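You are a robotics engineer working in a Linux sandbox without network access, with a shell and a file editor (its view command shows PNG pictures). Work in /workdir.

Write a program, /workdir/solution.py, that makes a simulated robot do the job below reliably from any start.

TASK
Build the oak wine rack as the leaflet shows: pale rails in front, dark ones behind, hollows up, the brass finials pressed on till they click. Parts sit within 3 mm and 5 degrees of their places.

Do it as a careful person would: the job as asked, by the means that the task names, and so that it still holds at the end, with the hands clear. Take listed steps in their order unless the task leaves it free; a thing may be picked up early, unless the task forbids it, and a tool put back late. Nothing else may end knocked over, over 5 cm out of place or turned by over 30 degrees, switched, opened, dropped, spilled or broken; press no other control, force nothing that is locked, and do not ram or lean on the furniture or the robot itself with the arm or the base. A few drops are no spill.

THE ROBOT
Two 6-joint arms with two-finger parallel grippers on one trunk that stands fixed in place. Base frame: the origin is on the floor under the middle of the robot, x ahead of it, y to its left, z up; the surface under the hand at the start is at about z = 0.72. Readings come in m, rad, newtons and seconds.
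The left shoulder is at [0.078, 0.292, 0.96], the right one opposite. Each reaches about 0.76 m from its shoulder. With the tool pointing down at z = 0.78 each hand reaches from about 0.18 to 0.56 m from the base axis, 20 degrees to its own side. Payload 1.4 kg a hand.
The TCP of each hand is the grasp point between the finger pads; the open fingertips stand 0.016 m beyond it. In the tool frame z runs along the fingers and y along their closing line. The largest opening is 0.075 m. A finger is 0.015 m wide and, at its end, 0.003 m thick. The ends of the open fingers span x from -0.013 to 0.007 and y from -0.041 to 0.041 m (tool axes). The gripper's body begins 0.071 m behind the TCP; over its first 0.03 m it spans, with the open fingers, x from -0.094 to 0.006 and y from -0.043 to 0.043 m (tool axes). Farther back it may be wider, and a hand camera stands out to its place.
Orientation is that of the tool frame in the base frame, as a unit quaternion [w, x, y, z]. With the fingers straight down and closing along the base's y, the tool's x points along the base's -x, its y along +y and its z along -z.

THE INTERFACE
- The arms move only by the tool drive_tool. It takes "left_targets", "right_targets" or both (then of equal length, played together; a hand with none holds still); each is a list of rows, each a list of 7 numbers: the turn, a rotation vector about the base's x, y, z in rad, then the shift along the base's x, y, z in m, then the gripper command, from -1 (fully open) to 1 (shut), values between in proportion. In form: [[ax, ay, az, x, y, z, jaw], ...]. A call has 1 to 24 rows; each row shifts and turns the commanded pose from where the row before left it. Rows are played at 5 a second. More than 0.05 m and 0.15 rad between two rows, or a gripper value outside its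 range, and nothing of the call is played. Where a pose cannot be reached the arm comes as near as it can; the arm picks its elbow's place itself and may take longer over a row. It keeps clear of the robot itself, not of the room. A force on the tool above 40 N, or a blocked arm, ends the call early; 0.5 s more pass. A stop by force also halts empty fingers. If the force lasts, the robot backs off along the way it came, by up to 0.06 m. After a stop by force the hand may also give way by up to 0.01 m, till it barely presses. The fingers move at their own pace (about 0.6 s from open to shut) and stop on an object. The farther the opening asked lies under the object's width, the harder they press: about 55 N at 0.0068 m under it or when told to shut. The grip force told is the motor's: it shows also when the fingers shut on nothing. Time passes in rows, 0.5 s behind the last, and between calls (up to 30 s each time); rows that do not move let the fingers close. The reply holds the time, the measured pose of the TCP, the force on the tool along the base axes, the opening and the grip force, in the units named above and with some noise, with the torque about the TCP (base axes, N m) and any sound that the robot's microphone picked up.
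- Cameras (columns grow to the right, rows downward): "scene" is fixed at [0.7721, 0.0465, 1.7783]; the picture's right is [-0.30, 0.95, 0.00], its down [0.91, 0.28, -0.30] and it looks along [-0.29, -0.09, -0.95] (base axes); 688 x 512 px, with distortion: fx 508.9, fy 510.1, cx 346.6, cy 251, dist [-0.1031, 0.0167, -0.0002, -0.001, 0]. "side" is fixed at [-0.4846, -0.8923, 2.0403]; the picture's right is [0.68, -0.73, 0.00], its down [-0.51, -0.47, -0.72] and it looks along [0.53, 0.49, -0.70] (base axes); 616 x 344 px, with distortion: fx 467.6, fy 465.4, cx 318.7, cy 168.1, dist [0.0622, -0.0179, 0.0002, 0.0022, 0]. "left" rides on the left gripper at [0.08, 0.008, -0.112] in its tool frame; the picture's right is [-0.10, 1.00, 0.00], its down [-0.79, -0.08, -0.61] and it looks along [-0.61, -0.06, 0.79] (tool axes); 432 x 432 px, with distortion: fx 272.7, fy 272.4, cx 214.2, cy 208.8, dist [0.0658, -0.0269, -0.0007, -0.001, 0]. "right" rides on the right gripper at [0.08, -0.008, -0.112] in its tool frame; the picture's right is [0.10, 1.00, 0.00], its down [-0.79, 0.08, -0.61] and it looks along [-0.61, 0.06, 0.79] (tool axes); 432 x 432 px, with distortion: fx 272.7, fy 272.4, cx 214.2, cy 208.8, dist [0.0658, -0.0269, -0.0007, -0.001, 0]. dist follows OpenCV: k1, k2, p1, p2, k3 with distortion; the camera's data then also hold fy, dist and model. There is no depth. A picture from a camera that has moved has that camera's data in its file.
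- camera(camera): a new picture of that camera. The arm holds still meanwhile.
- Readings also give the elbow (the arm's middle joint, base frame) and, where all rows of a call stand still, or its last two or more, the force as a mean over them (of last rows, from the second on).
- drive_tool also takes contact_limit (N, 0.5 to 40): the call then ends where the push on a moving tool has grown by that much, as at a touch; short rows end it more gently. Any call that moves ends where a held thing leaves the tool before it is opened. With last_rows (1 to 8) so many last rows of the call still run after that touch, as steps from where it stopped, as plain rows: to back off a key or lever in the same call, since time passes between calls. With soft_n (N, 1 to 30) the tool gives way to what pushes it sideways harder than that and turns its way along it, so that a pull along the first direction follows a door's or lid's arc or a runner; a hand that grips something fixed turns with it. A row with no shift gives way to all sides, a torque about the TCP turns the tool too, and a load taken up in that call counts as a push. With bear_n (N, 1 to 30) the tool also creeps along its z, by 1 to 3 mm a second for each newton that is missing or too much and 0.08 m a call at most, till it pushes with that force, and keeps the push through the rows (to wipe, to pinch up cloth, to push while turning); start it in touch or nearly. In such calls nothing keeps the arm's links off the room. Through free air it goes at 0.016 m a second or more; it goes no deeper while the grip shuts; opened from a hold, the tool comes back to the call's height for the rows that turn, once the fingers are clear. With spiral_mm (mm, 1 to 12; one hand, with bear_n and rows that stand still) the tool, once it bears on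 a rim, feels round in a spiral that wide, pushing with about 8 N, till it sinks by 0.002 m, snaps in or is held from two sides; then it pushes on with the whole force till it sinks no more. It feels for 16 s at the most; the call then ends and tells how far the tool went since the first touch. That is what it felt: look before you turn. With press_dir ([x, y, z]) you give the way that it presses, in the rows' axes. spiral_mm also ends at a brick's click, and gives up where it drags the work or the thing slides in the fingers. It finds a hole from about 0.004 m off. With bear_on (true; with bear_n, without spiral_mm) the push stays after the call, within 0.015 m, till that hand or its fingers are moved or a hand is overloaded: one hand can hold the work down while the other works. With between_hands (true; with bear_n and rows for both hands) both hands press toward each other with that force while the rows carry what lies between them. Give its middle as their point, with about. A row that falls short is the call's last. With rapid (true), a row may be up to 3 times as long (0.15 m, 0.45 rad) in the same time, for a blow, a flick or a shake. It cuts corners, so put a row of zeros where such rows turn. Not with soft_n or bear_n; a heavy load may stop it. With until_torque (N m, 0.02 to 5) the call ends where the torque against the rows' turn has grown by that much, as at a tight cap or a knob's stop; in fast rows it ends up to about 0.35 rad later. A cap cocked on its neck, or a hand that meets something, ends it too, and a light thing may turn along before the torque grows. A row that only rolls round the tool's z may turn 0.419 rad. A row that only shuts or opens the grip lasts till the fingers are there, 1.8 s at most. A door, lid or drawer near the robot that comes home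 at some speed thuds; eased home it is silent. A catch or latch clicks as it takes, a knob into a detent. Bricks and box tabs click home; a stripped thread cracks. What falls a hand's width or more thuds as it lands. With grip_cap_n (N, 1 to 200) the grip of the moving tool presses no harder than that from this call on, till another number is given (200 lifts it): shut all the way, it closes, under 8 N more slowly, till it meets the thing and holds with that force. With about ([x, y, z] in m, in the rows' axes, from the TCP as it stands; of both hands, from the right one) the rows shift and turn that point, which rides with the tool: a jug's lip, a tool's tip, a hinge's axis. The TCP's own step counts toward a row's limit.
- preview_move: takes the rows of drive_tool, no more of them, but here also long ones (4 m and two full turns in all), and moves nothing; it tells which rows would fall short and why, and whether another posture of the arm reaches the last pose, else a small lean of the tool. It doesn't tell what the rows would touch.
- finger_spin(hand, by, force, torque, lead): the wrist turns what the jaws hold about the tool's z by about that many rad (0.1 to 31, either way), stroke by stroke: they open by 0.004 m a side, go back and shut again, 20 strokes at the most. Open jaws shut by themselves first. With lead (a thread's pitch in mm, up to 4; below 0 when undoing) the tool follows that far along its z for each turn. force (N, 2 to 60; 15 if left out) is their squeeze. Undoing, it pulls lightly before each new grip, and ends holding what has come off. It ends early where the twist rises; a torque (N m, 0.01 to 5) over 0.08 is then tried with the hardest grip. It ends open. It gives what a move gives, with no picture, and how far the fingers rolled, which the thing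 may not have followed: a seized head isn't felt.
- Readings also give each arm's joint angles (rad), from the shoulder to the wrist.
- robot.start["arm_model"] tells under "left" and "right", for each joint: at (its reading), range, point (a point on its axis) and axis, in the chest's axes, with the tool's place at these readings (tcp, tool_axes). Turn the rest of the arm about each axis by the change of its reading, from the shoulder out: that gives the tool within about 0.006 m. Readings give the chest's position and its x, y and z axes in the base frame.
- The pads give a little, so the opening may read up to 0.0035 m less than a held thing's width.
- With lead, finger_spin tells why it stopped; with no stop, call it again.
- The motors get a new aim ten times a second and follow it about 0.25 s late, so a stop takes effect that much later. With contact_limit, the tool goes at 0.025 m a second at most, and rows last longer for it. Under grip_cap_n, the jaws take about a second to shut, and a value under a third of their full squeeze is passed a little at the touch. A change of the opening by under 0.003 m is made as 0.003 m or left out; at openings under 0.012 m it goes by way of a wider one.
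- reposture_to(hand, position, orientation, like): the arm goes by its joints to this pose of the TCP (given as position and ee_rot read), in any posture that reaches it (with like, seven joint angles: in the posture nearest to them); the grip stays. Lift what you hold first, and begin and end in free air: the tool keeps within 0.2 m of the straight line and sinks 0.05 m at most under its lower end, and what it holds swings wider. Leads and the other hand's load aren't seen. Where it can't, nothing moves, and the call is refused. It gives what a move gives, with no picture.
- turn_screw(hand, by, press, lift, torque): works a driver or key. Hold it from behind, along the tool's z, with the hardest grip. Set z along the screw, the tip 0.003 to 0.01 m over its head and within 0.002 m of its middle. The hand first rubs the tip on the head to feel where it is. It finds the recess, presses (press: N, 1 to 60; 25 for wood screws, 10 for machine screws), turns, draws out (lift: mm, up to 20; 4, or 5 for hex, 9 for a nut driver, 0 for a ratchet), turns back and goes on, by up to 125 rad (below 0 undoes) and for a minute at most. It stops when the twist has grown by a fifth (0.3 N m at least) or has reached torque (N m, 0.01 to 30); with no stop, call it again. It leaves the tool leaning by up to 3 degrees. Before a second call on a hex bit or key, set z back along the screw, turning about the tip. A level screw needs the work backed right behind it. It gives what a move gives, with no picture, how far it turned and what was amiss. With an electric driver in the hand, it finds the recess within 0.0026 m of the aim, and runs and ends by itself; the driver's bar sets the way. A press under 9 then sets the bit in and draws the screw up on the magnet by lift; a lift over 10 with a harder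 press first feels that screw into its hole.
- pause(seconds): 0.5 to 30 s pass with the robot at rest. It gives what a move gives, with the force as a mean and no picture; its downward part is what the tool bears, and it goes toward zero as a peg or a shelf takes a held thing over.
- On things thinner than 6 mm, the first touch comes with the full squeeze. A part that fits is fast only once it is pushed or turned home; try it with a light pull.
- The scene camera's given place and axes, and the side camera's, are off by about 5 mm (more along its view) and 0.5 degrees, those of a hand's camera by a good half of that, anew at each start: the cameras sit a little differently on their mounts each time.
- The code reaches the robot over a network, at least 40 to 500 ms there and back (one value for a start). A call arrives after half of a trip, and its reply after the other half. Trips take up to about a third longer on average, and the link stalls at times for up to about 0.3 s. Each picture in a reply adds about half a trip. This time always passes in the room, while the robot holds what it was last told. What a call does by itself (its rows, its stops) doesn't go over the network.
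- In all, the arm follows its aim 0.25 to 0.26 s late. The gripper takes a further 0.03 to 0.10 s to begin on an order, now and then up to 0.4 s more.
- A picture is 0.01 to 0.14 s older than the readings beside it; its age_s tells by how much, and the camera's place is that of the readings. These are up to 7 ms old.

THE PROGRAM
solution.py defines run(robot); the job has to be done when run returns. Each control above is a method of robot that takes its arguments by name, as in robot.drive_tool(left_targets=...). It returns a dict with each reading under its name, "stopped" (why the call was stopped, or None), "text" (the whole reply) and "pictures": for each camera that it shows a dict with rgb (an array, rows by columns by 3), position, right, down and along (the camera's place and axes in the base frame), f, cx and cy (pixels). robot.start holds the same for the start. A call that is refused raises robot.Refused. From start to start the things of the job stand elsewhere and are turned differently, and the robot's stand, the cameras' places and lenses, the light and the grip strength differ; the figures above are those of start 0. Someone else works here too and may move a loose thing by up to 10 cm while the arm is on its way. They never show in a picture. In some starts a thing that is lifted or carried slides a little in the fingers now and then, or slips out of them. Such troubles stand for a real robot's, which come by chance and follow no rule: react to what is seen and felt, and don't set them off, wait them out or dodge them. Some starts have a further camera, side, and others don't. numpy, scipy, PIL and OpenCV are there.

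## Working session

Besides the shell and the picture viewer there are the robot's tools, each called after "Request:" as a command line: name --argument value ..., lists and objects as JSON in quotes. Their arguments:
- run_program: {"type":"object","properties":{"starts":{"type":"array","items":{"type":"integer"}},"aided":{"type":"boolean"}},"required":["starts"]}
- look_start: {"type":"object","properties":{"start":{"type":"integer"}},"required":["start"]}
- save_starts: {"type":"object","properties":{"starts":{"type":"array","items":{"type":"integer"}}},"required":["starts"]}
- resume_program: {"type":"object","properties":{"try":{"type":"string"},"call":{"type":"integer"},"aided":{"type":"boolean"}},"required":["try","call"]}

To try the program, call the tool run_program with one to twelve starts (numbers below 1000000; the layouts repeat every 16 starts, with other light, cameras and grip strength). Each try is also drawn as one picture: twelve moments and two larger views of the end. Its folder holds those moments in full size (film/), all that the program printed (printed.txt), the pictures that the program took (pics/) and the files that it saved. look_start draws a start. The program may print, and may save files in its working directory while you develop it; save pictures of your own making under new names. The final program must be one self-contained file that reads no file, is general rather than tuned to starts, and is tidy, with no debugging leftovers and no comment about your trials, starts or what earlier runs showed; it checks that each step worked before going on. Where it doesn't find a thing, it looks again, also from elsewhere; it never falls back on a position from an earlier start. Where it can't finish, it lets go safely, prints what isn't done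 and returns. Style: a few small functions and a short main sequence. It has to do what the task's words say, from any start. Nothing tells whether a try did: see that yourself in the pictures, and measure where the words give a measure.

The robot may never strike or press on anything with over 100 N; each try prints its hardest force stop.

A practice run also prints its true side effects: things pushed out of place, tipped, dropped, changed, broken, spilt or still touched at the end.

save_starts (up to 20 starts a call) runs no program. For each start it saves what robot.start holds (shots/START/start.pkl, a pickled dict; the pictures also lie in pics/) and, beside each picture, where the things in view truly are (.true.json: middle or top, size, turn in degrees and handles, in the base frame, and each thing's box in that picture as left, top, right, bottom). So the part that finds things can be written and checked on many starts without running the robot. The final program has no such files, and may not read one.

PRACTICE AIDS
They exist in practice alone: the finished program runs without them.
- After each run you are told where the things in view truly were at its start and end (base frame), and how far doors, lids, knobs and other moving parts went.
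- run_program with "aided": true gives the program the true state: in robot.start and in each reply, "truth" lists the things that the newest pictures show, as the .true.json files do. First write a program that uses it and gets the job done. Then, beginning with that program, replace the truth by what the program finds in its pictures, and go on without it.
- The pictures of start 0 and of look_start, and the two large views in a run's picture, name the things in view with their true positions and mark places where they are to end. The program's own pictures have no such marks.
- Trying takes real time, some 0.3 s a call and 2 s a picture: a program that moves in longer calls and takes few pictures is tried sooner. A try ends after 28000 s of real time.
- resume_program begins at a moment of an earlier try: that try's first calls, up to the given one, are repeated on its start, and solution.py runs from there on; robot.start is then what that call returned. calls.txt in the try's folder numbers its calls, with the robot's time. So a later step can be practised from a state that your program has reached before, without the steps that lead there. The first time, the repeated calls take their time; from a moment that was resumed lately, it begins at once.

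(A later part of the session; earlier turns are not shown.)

```bash
cd /workdir && cat src/h_rig.py src/h_search.py
```

```text
# ---------------------------------------------------------------- both arms and the cameras

TABLE = 0.72
RESTING = spread([2 * MM, 2 * MM, 0], [0, 0, 0.02])
CREEPING = spread([0.2 * MM, 0.1 * MM, 0.2 * MM], np.array([0.1, 0.3, 0.1]) * DEG)
SLIPPING = spread([2 * MM, 0.2 * MM, 2 * MM], np.array([0.5, 3, 0.5]) * DEG)
REACH = np.array([1.0, 1.0, 0.8, 0.5, 0.4, 0.3])


class Trouble(Exception):
    """A step did not go as planned; that may put a part's place in doubt."""

    def __init__(self, why, part=None):
        super().__init__(why)
        self.part = part


def between(a, b, step):
    """Rows of joint angles from a to b."""
    return np.linspace(a, b, int(np.linalg.norm((b - a) * REACH) / step) + 2)


def find_path(start, goal, free, random):
    """Joint waypoints from start to goal whose legs are all free, by growing a tree from each end."""
    if free(start, goal):
        return [start, goal]
    trees = [[[start]], [[goal]]]
    for k in range(400):
        grown, other = trees[k % 2], trees[1 - k % 2]
        wish = start + (goal - start) * random.uniform(-0.1, 1.1) + random.normal(size=6) * (0.1 + k / 400) / REACH ** 0.5
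        wish = np.clip(wish, LIMITS[0] + 0.15, LIMITS[1] - 0.15)
        branch = min(grown, key=lambda path: np.linalg.norm((path[-1] - wish) * REACH))
        tip = branch[-1] + (wish - branch[-1]) * min(1, random.uniform(0.1, 0.6) / np.linalg.norm((wish - branch[-1]) * REACH))
        if free(branch[-1], tip):
            grown.append(branch + [tip])
            partner = min(other, key=lambda path: np.linalg.norm((path[-1] - tip) * REACH))
            if free(partner[-1], tip):
                return shorten((grown[-1] + partner[::-1])[::-1 if k % 2 else 1], free)
    return None


def shorten(path, free):
    short = [0]
    while short[-1] < len(path) - 1:
        short.append(next(k for k in range(len(path) - 1, short[-1], -1) if k == short[-1] + 1 or free(path[short[-1]], path[k])))
    return [path[k] for k in short]


def paced(path, speed):
    """A joint path cut into rows that start and end gently."""
    fine = np.vstack([between(a, b, 0.004) for a, b in zip(path, path[1:])])
    tools = link_poses(fine)[6]
    shifts = np.linalg.norm(np.diff(tools[:, :3, 3], axis=0), axis=1)
    turns = Rotation.from_matrix(tools[1:, :3, :3] @ tools[:-1, :3, :3].transpose(0, 2, 1)).magnitude()
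    gone = np.r_[0, np.cumsum(np.maximum(shifts, turns / 3))]
    count = int(1.3 * gone[-1] / (0.2 * speed)) + 1
    share = np.arange(1, count + 1) / count
    share -= 0.3 * np.sin(2 * np.pi * share) / (2 * np.pi)
    return np.stack([np.interp(share * gone[-1], gone, column) for column in fine.T], 1)


class Rig:
    """The robot with all that it believes about itself and the kit."""

    def __init__(self, robot):
        self.robot, self.belief, self.random = robot, Belief(32), np.random.default_rng(0)
        self.arms = [Arm(self.belief, robot.start, side) for side in ("left", "right")]
        self.cameras = {"scene": Frame(self.belief, View(robot.start["pictures"]["scene"]).pose, spread(6 * MM, 0.6 * DEG))}
        self.fixtures = [Thing("stand", STAND, pose(robot.start["chest position"]), 0.01 * as_read, as_read) for as_read in (False, True)]
        self.base = Frame(self.belief, pose(-Z), np.zeros((6, 6)), None, "base", BASE)
        self.lost = [Frame(self.belief, pose(), RESTING, None, kind, SHAPES[kind]) for kind, count in COUNTS.items() for _ in range(count)]
        self.parts, self.unchecked, self.seats = [], set(), rack_seats()
        self.reply, self.snapped = robot.start, False

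    def other(self, arm):
        return self.arms[arm is self.arms[0]]

    def obstacles(self, arm=None, but=()):
        """All that an arm must keep clear of; with no arm given, all but the arms."""
        parts = [part for part in self.parts if part not in but and (part.carrier is None or arm and part.carrier is not arm)]
        things = [Thing(part.kind, part.shape, part.pose) for part in [self.base] + parts]
        return things + self.fixtures + (self.other(arm).bulk() if arm else [])

    def lose(self, part):
        self.parts.remove(part)
        self.lost.append(part)
        part.reset(part.pose, RESTING)

    def order(self, control, **arguments):
        """Make a move and take in its readings; returns why it ended early, if it did."""
        try:
            reply = self.reply = control(**arguments)
        except self.robot.Refused as refusal:
            return str(refusal)
        self.snapped |= "snap" in str(reply.get("heard"))
        for arm in self.arms:
            arm.read(read_pose(reply, arm.side), arm.angles(reply[arm.side + "_joint angles"]), 0.0007)
            arm.opening = reply[arm.side + "_gripper_width"]
        return reply["stopped"] or next((name for name in reply if "out of reach" in name), None)

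    def drive(self, arm, aims, opening=None, rest=2, rapid=False):
        """Aim at rows of joint angles, then rest for some rows."""
        arm.asked = arm.asked if opening is None else opening
        commands = [np.clip(aim + arm.brace(aim), LIMITS[0] + 0.002, LIMITS[1] - 0.002) for aim in aims]
        tools = link_poses(np.vstack([arm.command] + commands + commands[-1:] * rest))[6]
        rows = []
        for a, b in zip(tools, tools[1:]):
            shift, angle = np.split(gap(b, a), 2)
            count = int(max(np.linalg.norm(shift) / 0.049, np.linalg.norm(angle) / 0.148) / (3 if rapid else 1)) + 1
            rows += [[*(angle / count).tolist(), *(shift / count).tolist(), max(1 - arm.asked / 0.0375, -1.0)]] * count
        for k in range(0, len(rows), 24):
            if why := self.order(self.robot.drive_tool, **{arm.side + "_targets": rows[k:k + 24]}, rapid=rapid):
                self.anchor(arm)
                raise Trouble(why)
        arm.aim, arm.command = aims[-1], commands[-1]

    def follow(self, arm, path, speed, opening=None):
        """Go along joint waypoints, leading each joint by what its friction holds it back."""
        rows, lead, aims = paced([arm.q, *path], speed), np.clip(arm.aim - arm.q, -2.5 * LAG, 2.5 * LAG), []
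        for a, b in zip(np.vstack([arm.q, rows]), rows):
            lead = lead + (arm.lag(np.sign(b - a)) - lead) * np.clip(np.abs(b - a) / 0.003, 0, 1)
            aims.append(b + lead)
        self.drive(arm, aims, opening)

    def slide(self, arm, goal, speed=0.06, free=True):
        """Go in a straight line to a true pose of the tool."""
        tool, before = arm.pose, arm.q
        path = arm.joints_for(np.array([nudge(tool, share * gap(goal, tool)) for share in np.linspace(0.2, 1, 5)]))
        if margin(path).min() < 0:
            raise Trouble("out of reach")
        self.follow(arm, path, speed)
        if free:
            arm.learn_lags(before)

    def step(self, arm, change, free=True):
        """Turn some joints a little, and leave the others stuck."""
        lead, lag, before = arm.aim - arm.q, arm.lag(np.sign(change)), arm.q
        self.drive(arm, [arm.aim + change + np.where(lag * lead >= 0.6 * lag ** 2, 0, 0.9 * lag - lead)])
        if free:
            arm.learn_lags(before)

    def settle(self, arm, errors, tolerance):
        """Shrink errors, given with their slopes by the joints, by the few joints whose jerks cost least."""
        for _ in range(10):
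            error, J = errors()
            if np.linalg.norm(error) < tolerance or arm.strained():
                break
            plans = []
            for used in itertools.product((0, 1), repeat=6):
                change = np.linalg.solve((J * used).T @ (J * used) + 0.03 ** 2 * np.eye(6), (J * used).T @ error)
                jerks = J * used * JERK * np.where(change * (arm.aim - arm.q) > 0, 1, 1.5)
                plans.append((((error - J @ change) ** 2).sum() + (jerks ** 2).sum(), change))
            cost, change = min(plans, key=lambda plan: plan[0])
            if cost > 0.85 * error @ error:
                break
            self.step(arm, np.where(np.abs(change) > 1e-6, change, 0))
        return np.linalg.norm(errors()[0])

    def settle_at(self, arm, goal, tolerance=0.0018):
        weights = np.repeat([1, 0.06], 3)
        return self.settle(arm, lambda: (gap(goal, arm.pose) * weights, arm.jacobian(arm.pose[:3, 3]) * weights[:, None]), tolerance)

    def anchor(self, arm):
        """Command the arm by an absolute pose, so that its command is known again."""
        q = np.clip(arm.q, LIMITS[0] + 0.02, LIMITS[1] - 0.02)
        tool = arm.foot @ link_poses(q)[6, 0]
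        quaternion = np.roll(Rotation.from_matrix(tool[:3, :3]).as_quat(), 1)
        self.order(self.robot.reposture_to, hand=arm.side, position=tool[:3, 3].tolist(), orientation=quaternion.tolist(),
                   like=list(self.reply[arm.side + "_joint angles"]))
        arm.aim = arm.command = q

    def travel(self, arm, goal, opening=None):
        """Go to joint angles by a way that keeps the arm and its load clear of everything."""
        if margin(goal) < 0:
            raise Trouble("out of reach")
        things, widest, ends = self.obstacles(arm), max(arm.opening, opening or 0), np.array([arm.q, goal])
        rooms = np.array([arm.room(end, widest, things, arm.held) for end in ends]) - 0.002

        def free(growth, a, b):
            rows = between(a, b, 0.03)
            spare = (rooms + growth * np.linalg.norm((rows[:, None] - ends) * REACH, axis=2)).min(1, keepdims=True)
            return arm.room(rows, widest, things, arm.held, np.minimum(spare, 0.015 + growth / 8 * (1 + len(arm.shunned)))) > 0

        paths = (find_path(arm.q, goal, functools.partial(free, growth), self.random) for growth in (0.1, 0.03, 0))
        path = next(filter(None, paths), None)
        if path is None:
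            raise Trouble("no free way")
        arm.lags = (arm.lags + LAG) / 2
        self.follow(arm, path[1:], 0.18, opening)
        if arm.strained():
            raise Trouble(f"the {arm.side} arm is held back")

    def view(self, name, picture=None):
        """A new picture, with what the robot covers in it masked."""
        view = View(picture or self.robot.camera(camera=name)["pictures"][name], self.cameras.get(name))
        for arm in self.arms:
            if arm.side == name:
                arm.read(view.pose @ inv(arm.mount), arm.q, 0.0002)
                view.camera = arm.camera
        view.pose = view.camera.pose
        view.blot(view.free, [thing for arm in self.arms for thing in arm.body()[-1 if arm.side == name else 0:]])
        return view

    def look(self, names, watched=()):
        """Take pictures and correct the belief by them; returns the edges that were sought."""
        return self.study([self.view(name) for name in names], watched)

    def study(self, views, watched=()):
        for part in watched:
            part.loosen(CREEPING if part.carrier else RESTING / 100)
        doubts = [(arm.drift, np.diag(DRIFT ** 2)) for arm in self.arms if any(view.camera is arm.camera for view in views)]
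        doubts += [(part.slot, SLIPPING if part.carrier else RESTING) for part in watched]
        return best_fit(self.belief, views, [self.base] + self.parts, watched, doubts, 4 if watched else 8)

    def find_fingers(self, arm, picture):
        """Learn how a hand's camera sits from where it shows the fingers."""
        view = View(picture, arm.camera)
        fit(self.belief, [view], lambda view, _: FingerEdges(view, arm), (20, 14, 10, 7, 5, 3, 2, 2, 2))
# ---------------------------------------------------------------- finding things

CELL = 3 * MM
RAIL_RESTS = {0: [0], 90: [0, 180], 180: [0]}
RESTS = {"dark rail": RAIL_RESTS, "pale rail": RAIL_RESTS, "post": {0: [0], 90: [0, 180]}, "tie": {0: [0]},
         "finial": {0: [0], 90: range(0, 360, 45)}}


def spine(shape, pitch):
    """Points along the middle of a shape."""
    low, high = shape.bounds[0], shape.bounds[-1]
    half = np.eye(3)[np.argmax(high - low)] * ((high - low).max() / 2 - 0.007)
    return (low + high) / 2 + np.linspace(-half, half, int(2 * half.max() / pitch) + 2)


def scan(view, likeness, points, yaws, around, width):
    """Scores and poses near a place at which the points, turned by some yaw, best lie on patches of that width."""
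    cells = np.stack(np.meshgrid(np.arange(-0.4, 0.4, CELL), np.arange(-0.65, 0.65, CELL), [0], indexing="ij"), -1)[:, :, 0] + around

    @functools.lru_cache(None)
    def layer(height):
        pixels = view.project(cells.reshape(-1, 3) + Z * height)
        image = view.sample(likeness, pixels.reshape(*cells.shape[:2], 2)) * view.shows(pixels, 0).reshape(cells.shape[:2])
        return cv2.GaussianBlur(image, (0, 0), 1.7) - cv2.GaussianBlur(image, (0, 0), width / CELL)

    scores = np.array([sum(np.roll(layer(round(z, 3)), (-round(x / CELL), -round(y / CELL)), (0, 1))
                           for x, y, z in points @ turn(Z * yaw).T) for yaw in yaws]) / len(points)
    best = scores.max(0)
    peaks = np.argwhere((best >= cv2.dilate(best, np.ones((11, 11)))) & (best > 0.12))
    found = [(best[i, j], pose(cells[i, j], turn(Z * yaws[scores[:, i, j].argmax()]))) for i, j in peaks]
    return sorted(found, key=lambda peak: -peak[0])


def find_base(rig, view):
    """Find the base board by its colour and fit the mat round it; it then fixes the frame for all else."""
    points = np.array(list(itertools.product(np.linspace(-92, 92, 9), np.linspace(-117, 117, 11), [16]))) * MM
    for _, T in scan(view, view.likeness("green"), points, np.arange(-60, 61, 2) * DEG, (0.5, 0, TABLE + 0.018), 0.15)[:3]:
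        rig.base.reset(T, spread([5 * MM, 5 * MM, 0], [0, 0, 1.5 * DEG]))
        if (support(best_fit(rig.belief, [view], [rig.base], doubts=[(rig.base.slot, RESTING)])) or 0) > 0.55:
            rig.belief.fix(rig.base.slot)
            return True
    return False


def on_floor(rig, shape, T, eye):
    """A pose over the mat, moved along the line of sight till it rests on what is really under it."""
    drop = min(cast([rig.base], point + Z, -Z[None])[0][0] - point[2] for point in apply(T, spine(shape, 0.004)))
    rise = max(1 - drop - rig.base.pose[2, 3], -0.018)
    return pose((eye - T[:3, 3]) * rise / (eye[2] - T[2, 3])) @ T


def overlaps(rig, shape, T):
    return clearance(rig.obstacles(), apply(T, spine(shape, 0.01))) < 0.002


def at_rest(shape, tilt):
    """The pose of a shape that lies on level ground, tipped about its x."""
    T = pose(R=turn(X * tilt * DEG))
    return raised(T, -apply(T, shape.bounds)[:, 2].min())


def spun(T, angles):
    return [nudge(T, np.r_[0, 0, 0, Z * angle * DEG]) for angle in angles]


def guesses(rig, view, kind, count):
    """Likely poses for a part of this kind among what the known things leave unexplained."""
    shape, colour, found = SHAPES[kind], SHAPES[kind].solids[0].colour, []
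    likeness = view.blot(view.blot(view.likeness(colour), rig.parts), [rig.base], colour)
    for tilt, angles in RESTS[kind].items():
        points = apply(at_rest(shape, tilt), spine(shape, 0.022))
        yaws = np.arange(0, np.pi, CELL / (np.abs(points[:, :2]).max() + 0.001))
        peaks = ((score, on_floor(rig, shape, T @ at_rest(shape, tilt), view.pose[:3, 3]))
                 for score, T in scan(view, likeness, points, yaws, rig.base.pose[:3, 3], 0.02)
                 if (np.abs(apply(inv(rig.base.pose), T[:3, 3]) + X * 0.04) < [0.24, 0.5, 1]).all())
        free = itertools.islice(((score, T) for score, T in peaks if not overlaps(rig, shape, T)), count)
        found += [(score, guess) for score, T in free for guess in spun(T, angles)]
    return found


def fit_part(rig, view, part, T):
    """Fit one part alone from a guessed pose; returns how well its edges agree, favouring the upright."""
    part.reset(T, spread([3 * MM, 3 * MM, 0.3 * MM], [0.003, 0.003, min(0.3, 4 * MM / np.abs(part.shape.bounds).max())]))
    things = [rig.base, part] + [other for other in rig.parts if other is not part]
    edges, = fit(rig.belief, [view], lambda view, _: Edges(view, things, 2, part), (6, 4, 2.5, 2))
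    weights = np.where(edges.shading, 0.5, 1)
    return edges.hits() @ weights / (weights.sum() + 4) + 0.05 * (T[2, 2] > 0.9)


def ranked(rig, view, part, guesses):
    """Agreement and fitted pose for scored guesses, the best first; the belief stays as it was."""
    belief, found = rig.belief, []
    mean, cov, guess = belief.mean, belief.cov, part.guess
    for score, T in guesses:
        belief.mean, belief.cov = mean.copy(), cov.copy()
        found.append((fit_part(rig, view, part, T), score, part.pose))
    belief.mean, belief.cov, part.guess = mean, cov, guess
    rig.found = sorted(found, key=lambda guess: -guess[0] - guess[1])
    return [(agreement, T) for agreement, _, T in rig.found]


def find_parts(rig, view, kind):
    """Look for the lost parts of one kind."""
    lost = [part for part in rig.lost if part.kind == kind]
    for agreement, T in ranked(rig, view, lost[0], guesses(rig, view, kind, len(lost) + 2)) if lost else ():
        if lost and agreement > 0.6 and not overlaps(rig, SHAPES[kind], T):
            part = min(lost, key=lambda part: np.linalg.norm(gap(part.pose, T)[:3]))
            fit_part(rig, view, part, T)
            lost.remove(part)
            rig.lost.remove(part)
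            rig.parts.append(part)
            rig.unchecked.add(part)


def check_part(rig, view, part):
    """Settle from a near view which way up a part lies."""
    T, shape = part.pose, part.shape
    ground = pose([*T[:2, 3], apply(T, shape.bounds)[:, 2].min()], turn(Z * np.arctan2(T[1, 0], T[0, 0])))
    ways = [(0, way) for tilt, angles in RESTS[part.kind].items() for way in spun(ground @ at_rest(shape, tilt), angles)]
    agreement, T = ranked(rig, view, part, ways)[0]
    if agreement > 0.55:
        fit_part(rig, view, part, T)
        rig.unchecked.remove(part)
```

```bash
cd /workdir && cat src/i_plan.py src/j_skills.py
```

```text
# ---------------------------------------------------------------- choosing grips


@dataclass(eq=False)
class Grip:
    """A way to hold a part: the tool's pose in the part's frame."""
    tool: np.ndarray
    width: float
    cost: float = 0.0
    pickable: bool = True

    @property
    def opening(self):
        return self.width + (0.02 if self.pickable else 0.012)


def grips_about(closing, ahead, point, width, inset=0, back=0, cost=0, pickable=True):
    """Grips that close along one line, turned about it in steps; the TCP is inset towards a face, or back from the point."""
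    grips = []
    for angle, flip in itertools.product(np.arange(0, 360, 7.5) * DEG, (1, -1)):
        z = turn(closing * angle) @ ahead
        place = np.array(point) - inset * unit(ahead * (z @ ahead)) - back * z
        grips.append(Grip(pose(place * MM, np.array([np.cross(flip * closing, z), flip * closing, z]).T), width * MM, cost, pickable))
    return grips


def all_grips(kind):
    if kind == "post":
        return [grip for z, back in ((8, 0), (22, 0), (15, 10)) for grip in grips_about(Y, -Z, (0, 0, z), 24, back=back, cost=back / 20)]
    if kind == "finial":
        return [grip for back, cost in ((9.5, 0), (12, 0.3)) for grip in grips_about(Y, -Z, (0, 0, -1), 21, back=back, cost=cost)
                + grips_about(Z, X, (0, 0, -1), 28, back=back, cost=cost + 1)[:2]]
    if kind == "tie":
        return [grip for x in (0, 25, 60) for grip in grips_about(Y, -Z, (x, 0, 0), 24, 8, cost=x / 100)]
    slant = unit(Y + Z)
    return ([grip for x in (0, 90) for grip in grips_about(Y, -Z, (x, 0, 0), 24, 9, cost=x / 200)
             + grips_about(Z, Y, (x, 0, 0), 24, 6, cost=x / 200 + 0.1)]
            + [grip for x in (-90, 0, 90)
               for grip in grips_about(slant, np.cross(slant, X), (x, 0, 0), 34, 5, cost=abs(x) / 200 + 0.1, pickable=False)])


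def hand_room(grip, opening, thing, backs=(0, 0.02, 0.04)):
    hand = hand_points(round(opening / MM))
    tools = np.array([grip.tool @ pose(-back * Z) for back in backs])
    return clearance([thing], carry(tools, hand[:, :3]), np.tile(hand[:, 3], len(backs)))


@functools.lru_cache(None)
def grips_of(kind):
    """The grips in which the hand itself stays clear of the part."""
    part = Thing(kind, SHAPES[kind])
    return [grip for grip in all_grips(kind) if hand_room(grip, grip.opening, part) > 0.0055]


@functools.lru_cache(None)
def twins(kind):
    """The turns that leave a part as it was."""
    if kind in ("post", "finial"):
        return np.array([pose(R=turn(Z * angle * DEG)) for angle in range(0, 360, 15)])
    return np.array([pose(R=turn(axis * np.pi)) for axis in ((0 * Z, Z, X, Y) if kind == "tie" else (0 * Z, Z))])


def raised(T, height):
    return pose(Z * height) @ T


def backed(T, distance):
    return T @ pose(-Z * distance)


@dataclass
class Hold:
    """An arm with a grip on a part somewhere, and how well that suits; the tool's pose is part @ twin @ grip."""
    arm: Arm
    grip: Grip
    twin: np.ndarray
    cost: float
    short: float = 0.0

    @property
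    def tool(self):
        return self.twin @ self.grip.tool


def cost_of(option):
    return option.cost


def tightness(room):
    return np.inf if room < 0.0025 else (max(0.012 - room, 0) / 0.012) ** 2


def holds(arm, kind, grips, place, rise, things, shorts=(0.0,)):
    """For each grip that allows it, the best way to have it on a part at place, to lift that and to back off."""
    if not grips:
        return []
    tools = place @ twins(kind) @ np.array([grip.tool for grip in grips])[:, None]
    stages = np.stack([tools, backed(tools, 0.02), backed(tools, 0.045), raised(tools, rise / 2), raised(tools, rise)], 2)
    q = arm.joints_for(stages)
    costs, found = arm.effort(q), []
    for i, grip in enumerate(grips):
        best = Hold(arm, grip, None, np.inf)
        for k, short in itertools.product(np.argsort(costs[i]), shorts):
            cost = costs[i, k] + (0.3 + 12 * short) * bool(short)
            if cost < best.cost - 0.03:
                rows = arm.joints_for(np.r_[raised(stages[i, k, :3], short), stages[i, k, 3:]]) if short else q[i, k]
                cost += tightness(arm.room(rows, grip.opening, things))
                best = min(best, Hold(arm, grip, twins(kind)[k], cost, short), key=cost_of)
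        found += [best] * bool(best.cost < np.inf)
    return sorted(found, key=cost_of)


@dataclass
class Meeting:
    """Where the giver brings a part, as joint angles, and how the other hand takes it there."""
    q: np.ndarray
    take: Hold
    cost: float


@functools.lru_cache(None)
def middle_poses():
    """Many tool poses in front of the robot."""
    random = np.random.default_rng(0)
    poses = np.tile(np.eye(4), (24000, 1, 1))
    poses[:, :3, :3] = Rotation.from_quat(random.normal(size=(len(poses), 4))).as_matrix()
    poses[:, :3, 3] = random.uniform([0.22, -0.25, TABLE + 0.08], [0.55, 0.25, TABLE + 0.42], (len(poses), 3))
    return poses


def hands_apart(grip, other):
    """Whether one hand can take a part by a grip while the other holds it."""
    jaws = Thing("jaws", jaw_shape(round(other.opening / MM)), other.tool, 0.02)
    return hand_room(grip, grip.opening, jaws) > 0.012


def find_meeting(rig, giver, grip, kind, offers, things):
    """The best way to pass a part from this grip to one of the other arm's holds, or None."""
    taker, tools = rig.other(giver), middle_poses()
    tools = tools[margin(giver.joints_for(tools)) > 0.15]
    giving, places = giver.joints_for(np.stack([tools, backed(tools, 0.045)], 1)), tools @ inv(grip.tool)
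    ease = giver.effort(giving) + 2 * (places[:, 2, 3] - TABLE) + 0.5 * (1 - np.abs(places[:, 2, 2]))
    ease += 8 * np.maximum(-0.18 - apply(inv(rig.base.pose), places[:, :3, 3])[:, 0], 0)
    takes = (Hold(taker, offer.grip, twin, offer.cost + offer.grip.cost) for offer in offers if offer.arm is taker for twin in twins(kind)[:4])
    options = []
    for take in itertools.islice((take for take in takes if hands_apart(Grip(take.tool, take.grip.width), grip)), 14):
        taking = taker.joints_for(np.stack([places @ take.tool, backed(places @ take.tool, 0.045)], 1))
        costs = take.cost + ease + taker.effort(taking)
        options += [(costs[k], k, taking[k], take) for k in np.argsort(costs)[:60] if costs[k] < np.inf]
    for cost, k, taking, take in sorted(options, key=lambda option: option[0]):
        if (clearance(things, apply(places[k], SHAPES[kind].skin), 0.02) > 0.01
                and taker.room(taking, take.grip.opening, things + giver.bulk(giving[k, 0])) > 0.015
                and giver.room(giving[k], grip.opening, things + taker.bulk(taking[0])) > 0.015):
            return Meeting(giving[k, 0], take, cost + 1)
    return None
# ---------------------------------------------------------------- taking and fitting parts

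PARKED = np.array([0.45, -0.07, 0.15, 1.41, -0.34, 1.31])


@dataclass(eq=False)
class Seat:
    """A place in the rack: the kind of part, the pegs that it goes over, and how deep."""
    kind: str
    pegs: list
    tier: int
    depth: float
    part: Frame = None
    done: bool = False


def rack_seats():
    """The leaflet's steps in order; within a step, the back comes first."""
    seats = []
    for tier in range(3):
        seats += [Seat("dark rail", [0, 1], tier, 42 * MM), Seat("pale rail", [2, 3], tier, 42 * MM)]
        seats += [Seat("post", [k], tier, 18 * MM) for k in range(4) if tier < 2]
    return seats + [Seat("tie", [k, k + 2], 2, 18 * MM) for k in (0, 1)] + [Seat("finial", [k], 2, 10 * MM) for k in range(4)]


def peg_tips(rig, seat):
    if seat.tier == 0:
        return apply(rig.base.pose, [np.array([*PEGS[k], 58]) * MM for k in seat.pegs])
    posts = [s.part for k in seat.pegs for s in rig.seats if (s.kind, s.pegs, s.tier) == ("post", [k], seat.tier - 1)]
    return np.array([apply(post.pose, Z * 76 * MM) for post in posts])


def seated_pose(rig, seat):
    """Where the part belongs, going by the pegs as they stand."""
    tips, up = peg_tips(rig, seat), rig.base.pose[:3, 2]
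    along = tips[0] - tips[-1] if len(tips) > 1 else rig.base.pose[:3, 0]
    across = unit(np.cross(up, along))
    return pose(tips.mean(0) - up * (seat.depth + SHAPES[seat.kind].bounds[0, 2]), np.array([np.cross(across, up), across, up]).T)


def mouths(part):
    """The lower openings of a part's holes."""
    half = {"tie": 80 * MM, "pale rail": 110 * MM, "dark rail": 110 * MM}.get(part.kind, 0)
    T = part.pose
    return apply(T, [[x, 0, part.shape.bounds[0, 2] * np.sign(T[2, 2])] for x in ((-half, half) if half else (0,))])


def park(rig, arm):
    goal = PARKED * [arm.sign, 1, 1, 1, arm.sign, arm.sign]
    if np.abs(goal - arm.q).max() > 0.1:
        rig.travel(arm, goal, None if arm.held else 0.075)


def seen(rig, cameras, part):
    """Look at a part; returns whether it is about where it was thought to be."""
    return (support(rig.look(cameras, [part]), part) or 0) > 0.4


def insist_on(rig, cameras, part):
    if not seen(rig, cameras, part):
        raise Trouble(f"the {part.kind} is not seen where it should be", part)


def grasp(rig, part, hold):
    """Shut the fingers on a part that lies between them; from then on it rides with the hand."""
    arm, grip = hold.arm, hold.grip
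    rig.drive(arm, [arm.aim], grip.width + 0.002, rest=0)
    rig.drive(arm, [arm.aim], 0.0)
    if abs(arm.opening + 0.001 - grip.width) > 0.004:
        raise Trouble(f"the {part.kind} is not between the fingers")
    off = gap(inv(arm.pose) @ part.pose @ hold.twin, inv(grip.tool))
    local = nudge(inv(grip.tool), off * [1, 0, 1, not grip.pickable, 1, not grip.pickable])
    part.reset(local, spread([0.8 * MM, 0.4 * MM, 0.8 * MM], (np.array([0.6, 1, 0.6]) if grip.pickable else 1.5) * DEG), arm)
    arm.held, arm.grip = part, grip


def close_in(rig, part, hold, cameras):
    """Bring the open fingers round a part, looking at it on the way."""
    arm = hold.arm
    for back in (0.018, 0.0):
        insist_on(rig, cameras, part)
        rig.slide(arm, backed(part.pose @ hold.tool, back))
    if rig.settle_at(arm, part.pose @ hold.tool) > 0.005:
        raise Trouble(f"the hand does not get round the {part.kind}")


def pick(rig, part, hold):
    arm = hold.arm
    part.loosen(RESTING / 10)
    rig.travel(arm, arm.joints_for(backed(part.pose @ hold.tool, 0.045)), hold.grip.opening)
    close_in(rig, part, hold, [arm.side])
    grasp(rig, part, hold)
    rig.slide(arm, raised(arm.pose, 0.04))
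    rig.look([arm.side], [part])


def hand_over(rig, giver, meeting):
    part, hold, taker = giver.held, meeting.take, meeting.take.arm
    rig.travel(giver, meeting.q)
    rig.travel(taker, taker.joints_for(backed(part.pose @ hold.tool, 0.045)), hold.grip.opening)
    close_in(rig, part, hold, [taker.side, giver.side])
    grasp(rig, part, hold)
    giver.held = None
    rig.drive(giver, [giver.aim], giver.grip.opening + 0.008)
    rig.slide(giver, backed(giver.pose, 0.045))
    rig.look([taker.side, giver.side], [part])


def sight_doubt(eyes, points, things):
    """How uncertain the points' level places stay when seen from these eyes."""
    knowledge = np.tile(np.eye(3), (len(points), 1, 1))
    for eye in eyes:
        rays, far = unit(points - eye[:3, 3]), np.linalg.norm(points - eye[:3, 3], axis=1)
        x, y, z = (rays @ eye[:3, :3]).T
        seen = (np.abs(x) < 0.7 * z) & (y > -0.7 * z) & (y < 0.05 * z) & (cast(things, eye[:3, 3], rays)[0] > far - 0.02)
        knowledge += (seen / far ** 2)[:, None, None] * (np.eye(3) - rays[:, None] * rays[:, :, None])
    return np.linalg.inv(knowledge)[:, [0, 1, 2], [0, 1, 2]].mean(0) @ [1, 1, 0.3]


def watch(rig, arm, points, bodies, eyes=()):
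    """Bring a free hand to where its camera adds most to the other eyes, clear of these bodies."""
    cameras = []
    for far, around, above, roll in itertools.product((0.22, 0.28, 0.35), range(0, 360, 15), (20, 35, 50, 65), (-70, -35, 0, 35, 70)):
        R = turn(Z * around * DEG) @ turn(Y * above * DEG) @ turn(X * roll * DEG) @ np.array([Y, Z, X]).T
        cameras.append(pose(points.mean(0) - far * R[:, 2], R @ turn(-0.33 * X)))
    q = arm.joints_for(np.array(cameras) @ inv(arm.camera.local))
    things = rig.obstacles(arm) + bodies
    costs = arm.effort(q[:, None]) * 0.03 + 0.01 * np.linalg.norm((q - arm.q) * REACH, axis=1)
    screens = [thing for thing in things if not thing.as_read] + [other.held for other in rig.arms if other.held]
    best = (np.inf, None)
    for k in np.argsort(costs)[:150]:
        if costs[k] < best[0] and arm.room(q[k], arm.opening, things) >= 0.02:
            best = min(best, (costs[k] + sight_doubt([*eyes, cameras[k]], points, screens), k))
    if best[1] is not None:
        rig.travel(arm, q[best[1]])
    return [arm.side] * (best[1] is not None)


def aim_errors(rig, arm, seat, offset):
    """How far the holes would miss the pegs if the shoulder alone lowered them; also their height and tilt."""
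    part, tips, errors, slopes = arm.held, peg_tips(rig, seat), [], []
    for mouth in mouths(part):
        J = arm.jacobian(mouth)
        miss = min(tips - mouth, key=np.linalg.norm)
        rows = np.array([[1, 0, -J[0, 1] / J[2, 1]], [0, 1, -J[1, 1] / J[2, 1]], [0, 0, 0.4]]) / np.sqrt(len(tips))
        errors.append(rows @ (miss + offset * [1, 1, 0]) + rows[2] * offset[2])
        slopes.append(rows @ J[:3])
    up = part.pose[:3, 2] * np.sign(part.pose[2, 2])
    return np.concatenate(errors + [0.04 * np.cross(up, rig.base.pose[:3, 2])[:2]]), np.vstack(slopes + [0.04 * J[3:5]])


def sunk(rig, part, seat):
    """How far each hole has come down over its peg."""
    return peg_tips(rig, seat)[:, 2].mean() - mouths(part)[:, 2]


def astray(rig, part, seat):
    """How far the worst hole is beside its peg."""
    return np.linalg.norm((mouths(part)[:, None] - peg_tips(rig, seat))[..., :2], axis=2).min(1).max()


def engage(rig, arm, seat, twin, cameras):
    """Get the holes of the held part over the pegs' tips and a little way down."""
    part = arm.held
    for attempt in range(5):
        aside = np.r_[rig.random.normal(size=2), 0] * 0.4 * MM * (attempt > 1)
        errors = functools.partial(aim_errors, rig, arm, seat, Z * 0.004 + aside)
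        rig.slide(arm, raised(seated_pose(rig, seat), seat.depth + 0.006) @ twin @ inv(part.local), 0.04)
        for _ in range(4):
            rig.look(cameras, [part])
            before = arm.aim
            if np.linalg.norm(errors()[0]) > 0.0011:
                rig.settle(arm, errors, 0.0008)
            if arm.aim is before:
                break
        arm.aim = arm.q + 0.3 * (arm.aim - arm.q)
        lever = -arm.jacobian(part.pose[:3, 3])[2, 1]
        for longest in (0.02, 0.004, 0.004, 0.004):
            if sunk(rig, part, seat).min() < 0.005:
                rig.step(arm, np.eye(6)[1] * min(0.007 - sunk(rig, part, seat).min(), longest) / lever, free=False)
        if sunk(rig, part, seat).min() > 0.004:
            return
    raise Trouble(f"the {part.kind} does not go over its pegs")


def let_go(rig, arm, rests_at, drop):
    """Open the hand and draw it back; the part is to drop by so much."""
    part, arm.held = arm.held, None
    part.reset(rests_at, spread([0.5 * MM, 0.5 * MM, 1 * MM + drop / 10], 0.004 + drop / 3))
    rig.drive(arm, [arm.aim], arm.grip.opening)
    rig.slide(arm, backed(arm.pose, 0.045))


def place(rig, seat, hold):
    """Fit the held part over its pegs while the other hand watches."""
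    arm, part = hold.arm, hold.arm.held

    def tool(height):
        return raised(seated_pose(rig, seat), height) @ hold.twin @ inv(part.local)

    rig.travel(arm, arm.joints_for(tool(seat.depth + 0.02)))
    ahead = [thing for T in (tool(hold.short), backed(tool(hold.short), 0.045)) for thing in arm.bulk(arm.joints_for(T))]
    points = np.vstack([peg_tips(rig, seat) + Z * z for z in (-0.008, 0.008)])
    cameras = [arm.side] + watch(rig, rig.other(arm), points, ahead, [arm.camera.pose])
    insist_on(rig, cameras + ["scene"] * (len(seat.pegs) > 1), part)
    engage(rig, arm, seat, hold.twin, cameras)
    rig.slide(arm, tool(hold.short), 0.025, free=False)
    if not seen(rig, cameras, part) or sunk(rig, part, seat).min() < 0.004 or astray(rig, part, seat) > 0.007:
        raise Trouble(f"the {part.kind} has not gone over its pegs")
    seat.part = part
    let_go(rig, arm, seated_pose(rig, seat) @ hold.twin, seat.depth - sunk(rig, part, seat).min())
    insist_on(rig, cameras, part)


def fingertip(tool):
    """The lowest point on the end of the shut fingers, in the tool's frame."""
    return np.array([np.clip(-40 * tool[2, 0], -6.5, 6.5), 0, 16]) * MM


def pressing_pose(rig, point):
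    """The arm and tool pose whose shut fingertips bear on a point from above with the least give in the joints."""
    tools = [pose(R=turn(Z * yaw * DEG) @ turn(-Y * pitch * DEG) @ turn(X * lean * DEG) @ DOWN)
             for yaw, pitch, lean in itertools.product(range(-180, 180, 10), range(-10, 80, 4), (-15, 0, 15))]
    tools, options = np.array([pose(point - apply(tool, fingertip(tool))) @ tool for tool in tools]), []
    for arm in rig.arms:
        q = arm.joints_for(np.stack([tools, raised(tools, 0.02)], 1))
        costs = 0.3 * arm.effort(q) + 0.3 * tools[:, 2, 2]
        for k in np.flatnonzero(costs < np.inf):
            give = np.linalg.norm(jacobian(arm.links(q[k, 0])[:, 0], point)[2] / STIFFNESS)
            options.append((100 * give + costs[k], arm, tools[k]))
    for _, arm, tool in sorted(options, key=lambda option: option[0]):
        if arm.room(arm.joints_for(raised(tool, 0.012)), 0, rig.obstacles()) > 0.007:
            return arm, tool
    raise Trouble("no hand can press there")


def push_down(rig, arm, force):
    """Raise the push of the fingertips to this force and take it off again; a firm one may end as a blocked move."""
    lead = -force * arm.jacobian(apply(arm.pose, fingertip(arm.pose)))[2] / STIFFNESS
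    with contextlib.suppress(Trouble):
        rig.drive(arm, [arm.aim + share * lead for share in (0.15, 0.4, 0.7, 1, 1, 1, 0.6, 0.3, 0)], rapid=True)


def press(rig, part, spot, travel, forces):
    """Push a spot on a part down with the shut fingertips, ever harder till something snaps."""
    arm, tool = pressing_pose(rig, apply(part.pose, spot))
    park(rig, rig.other(arm))
    rig.travel(arm, arm.joints_for(raised(tool, 0.02)), 0.0)
    for force in (*forces, None):
        rig.look([arm.side], [part])
        if force is None or rig.snapped:
            break
        tool = pose(apply(part.pose, spot) - apply(tool, fingertip(tool))) @ tool
        rig.slide(arm, raised(tool, 0.003))
        rig.settle_at(arm, raised(tool, 0.003))
        rig.slide(arm, raised(tool, -travel), 0.02, free=False)
        push_down(rig, arm, force)
        rig.slide(arm, raised(tool, 0.02))
        part.loosen(spread([0, 0, travel], travel / 0.5))


def drive_home(rig, seat):
    """Press a finial till it snaps, and any other part where it sits high."""
    part = seat.part
    heights = seat.depth - sunk(rig, part, seat)
    if seat.kind == "finial":
        if not rig.snapped:
            press(rig, part, Z * 13.3 * MM, 0.002, (19, 25, 31, 37))
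        if not rig.snapped:
            raise Trouble("the finial does not click", part)
        seat.done = True
    elif heights.max() > 0.0025:
        inboard = 0.8 * apply(inv(part.pose), mouths(part)[heights.argmax()])[0]
        press(rig, part, [inboard, 0, part.shape.bounds[-1, 2] * np.sign(part.pose[2, 2])], heights.max(), (8,))
    else:
        seat.done = True
```

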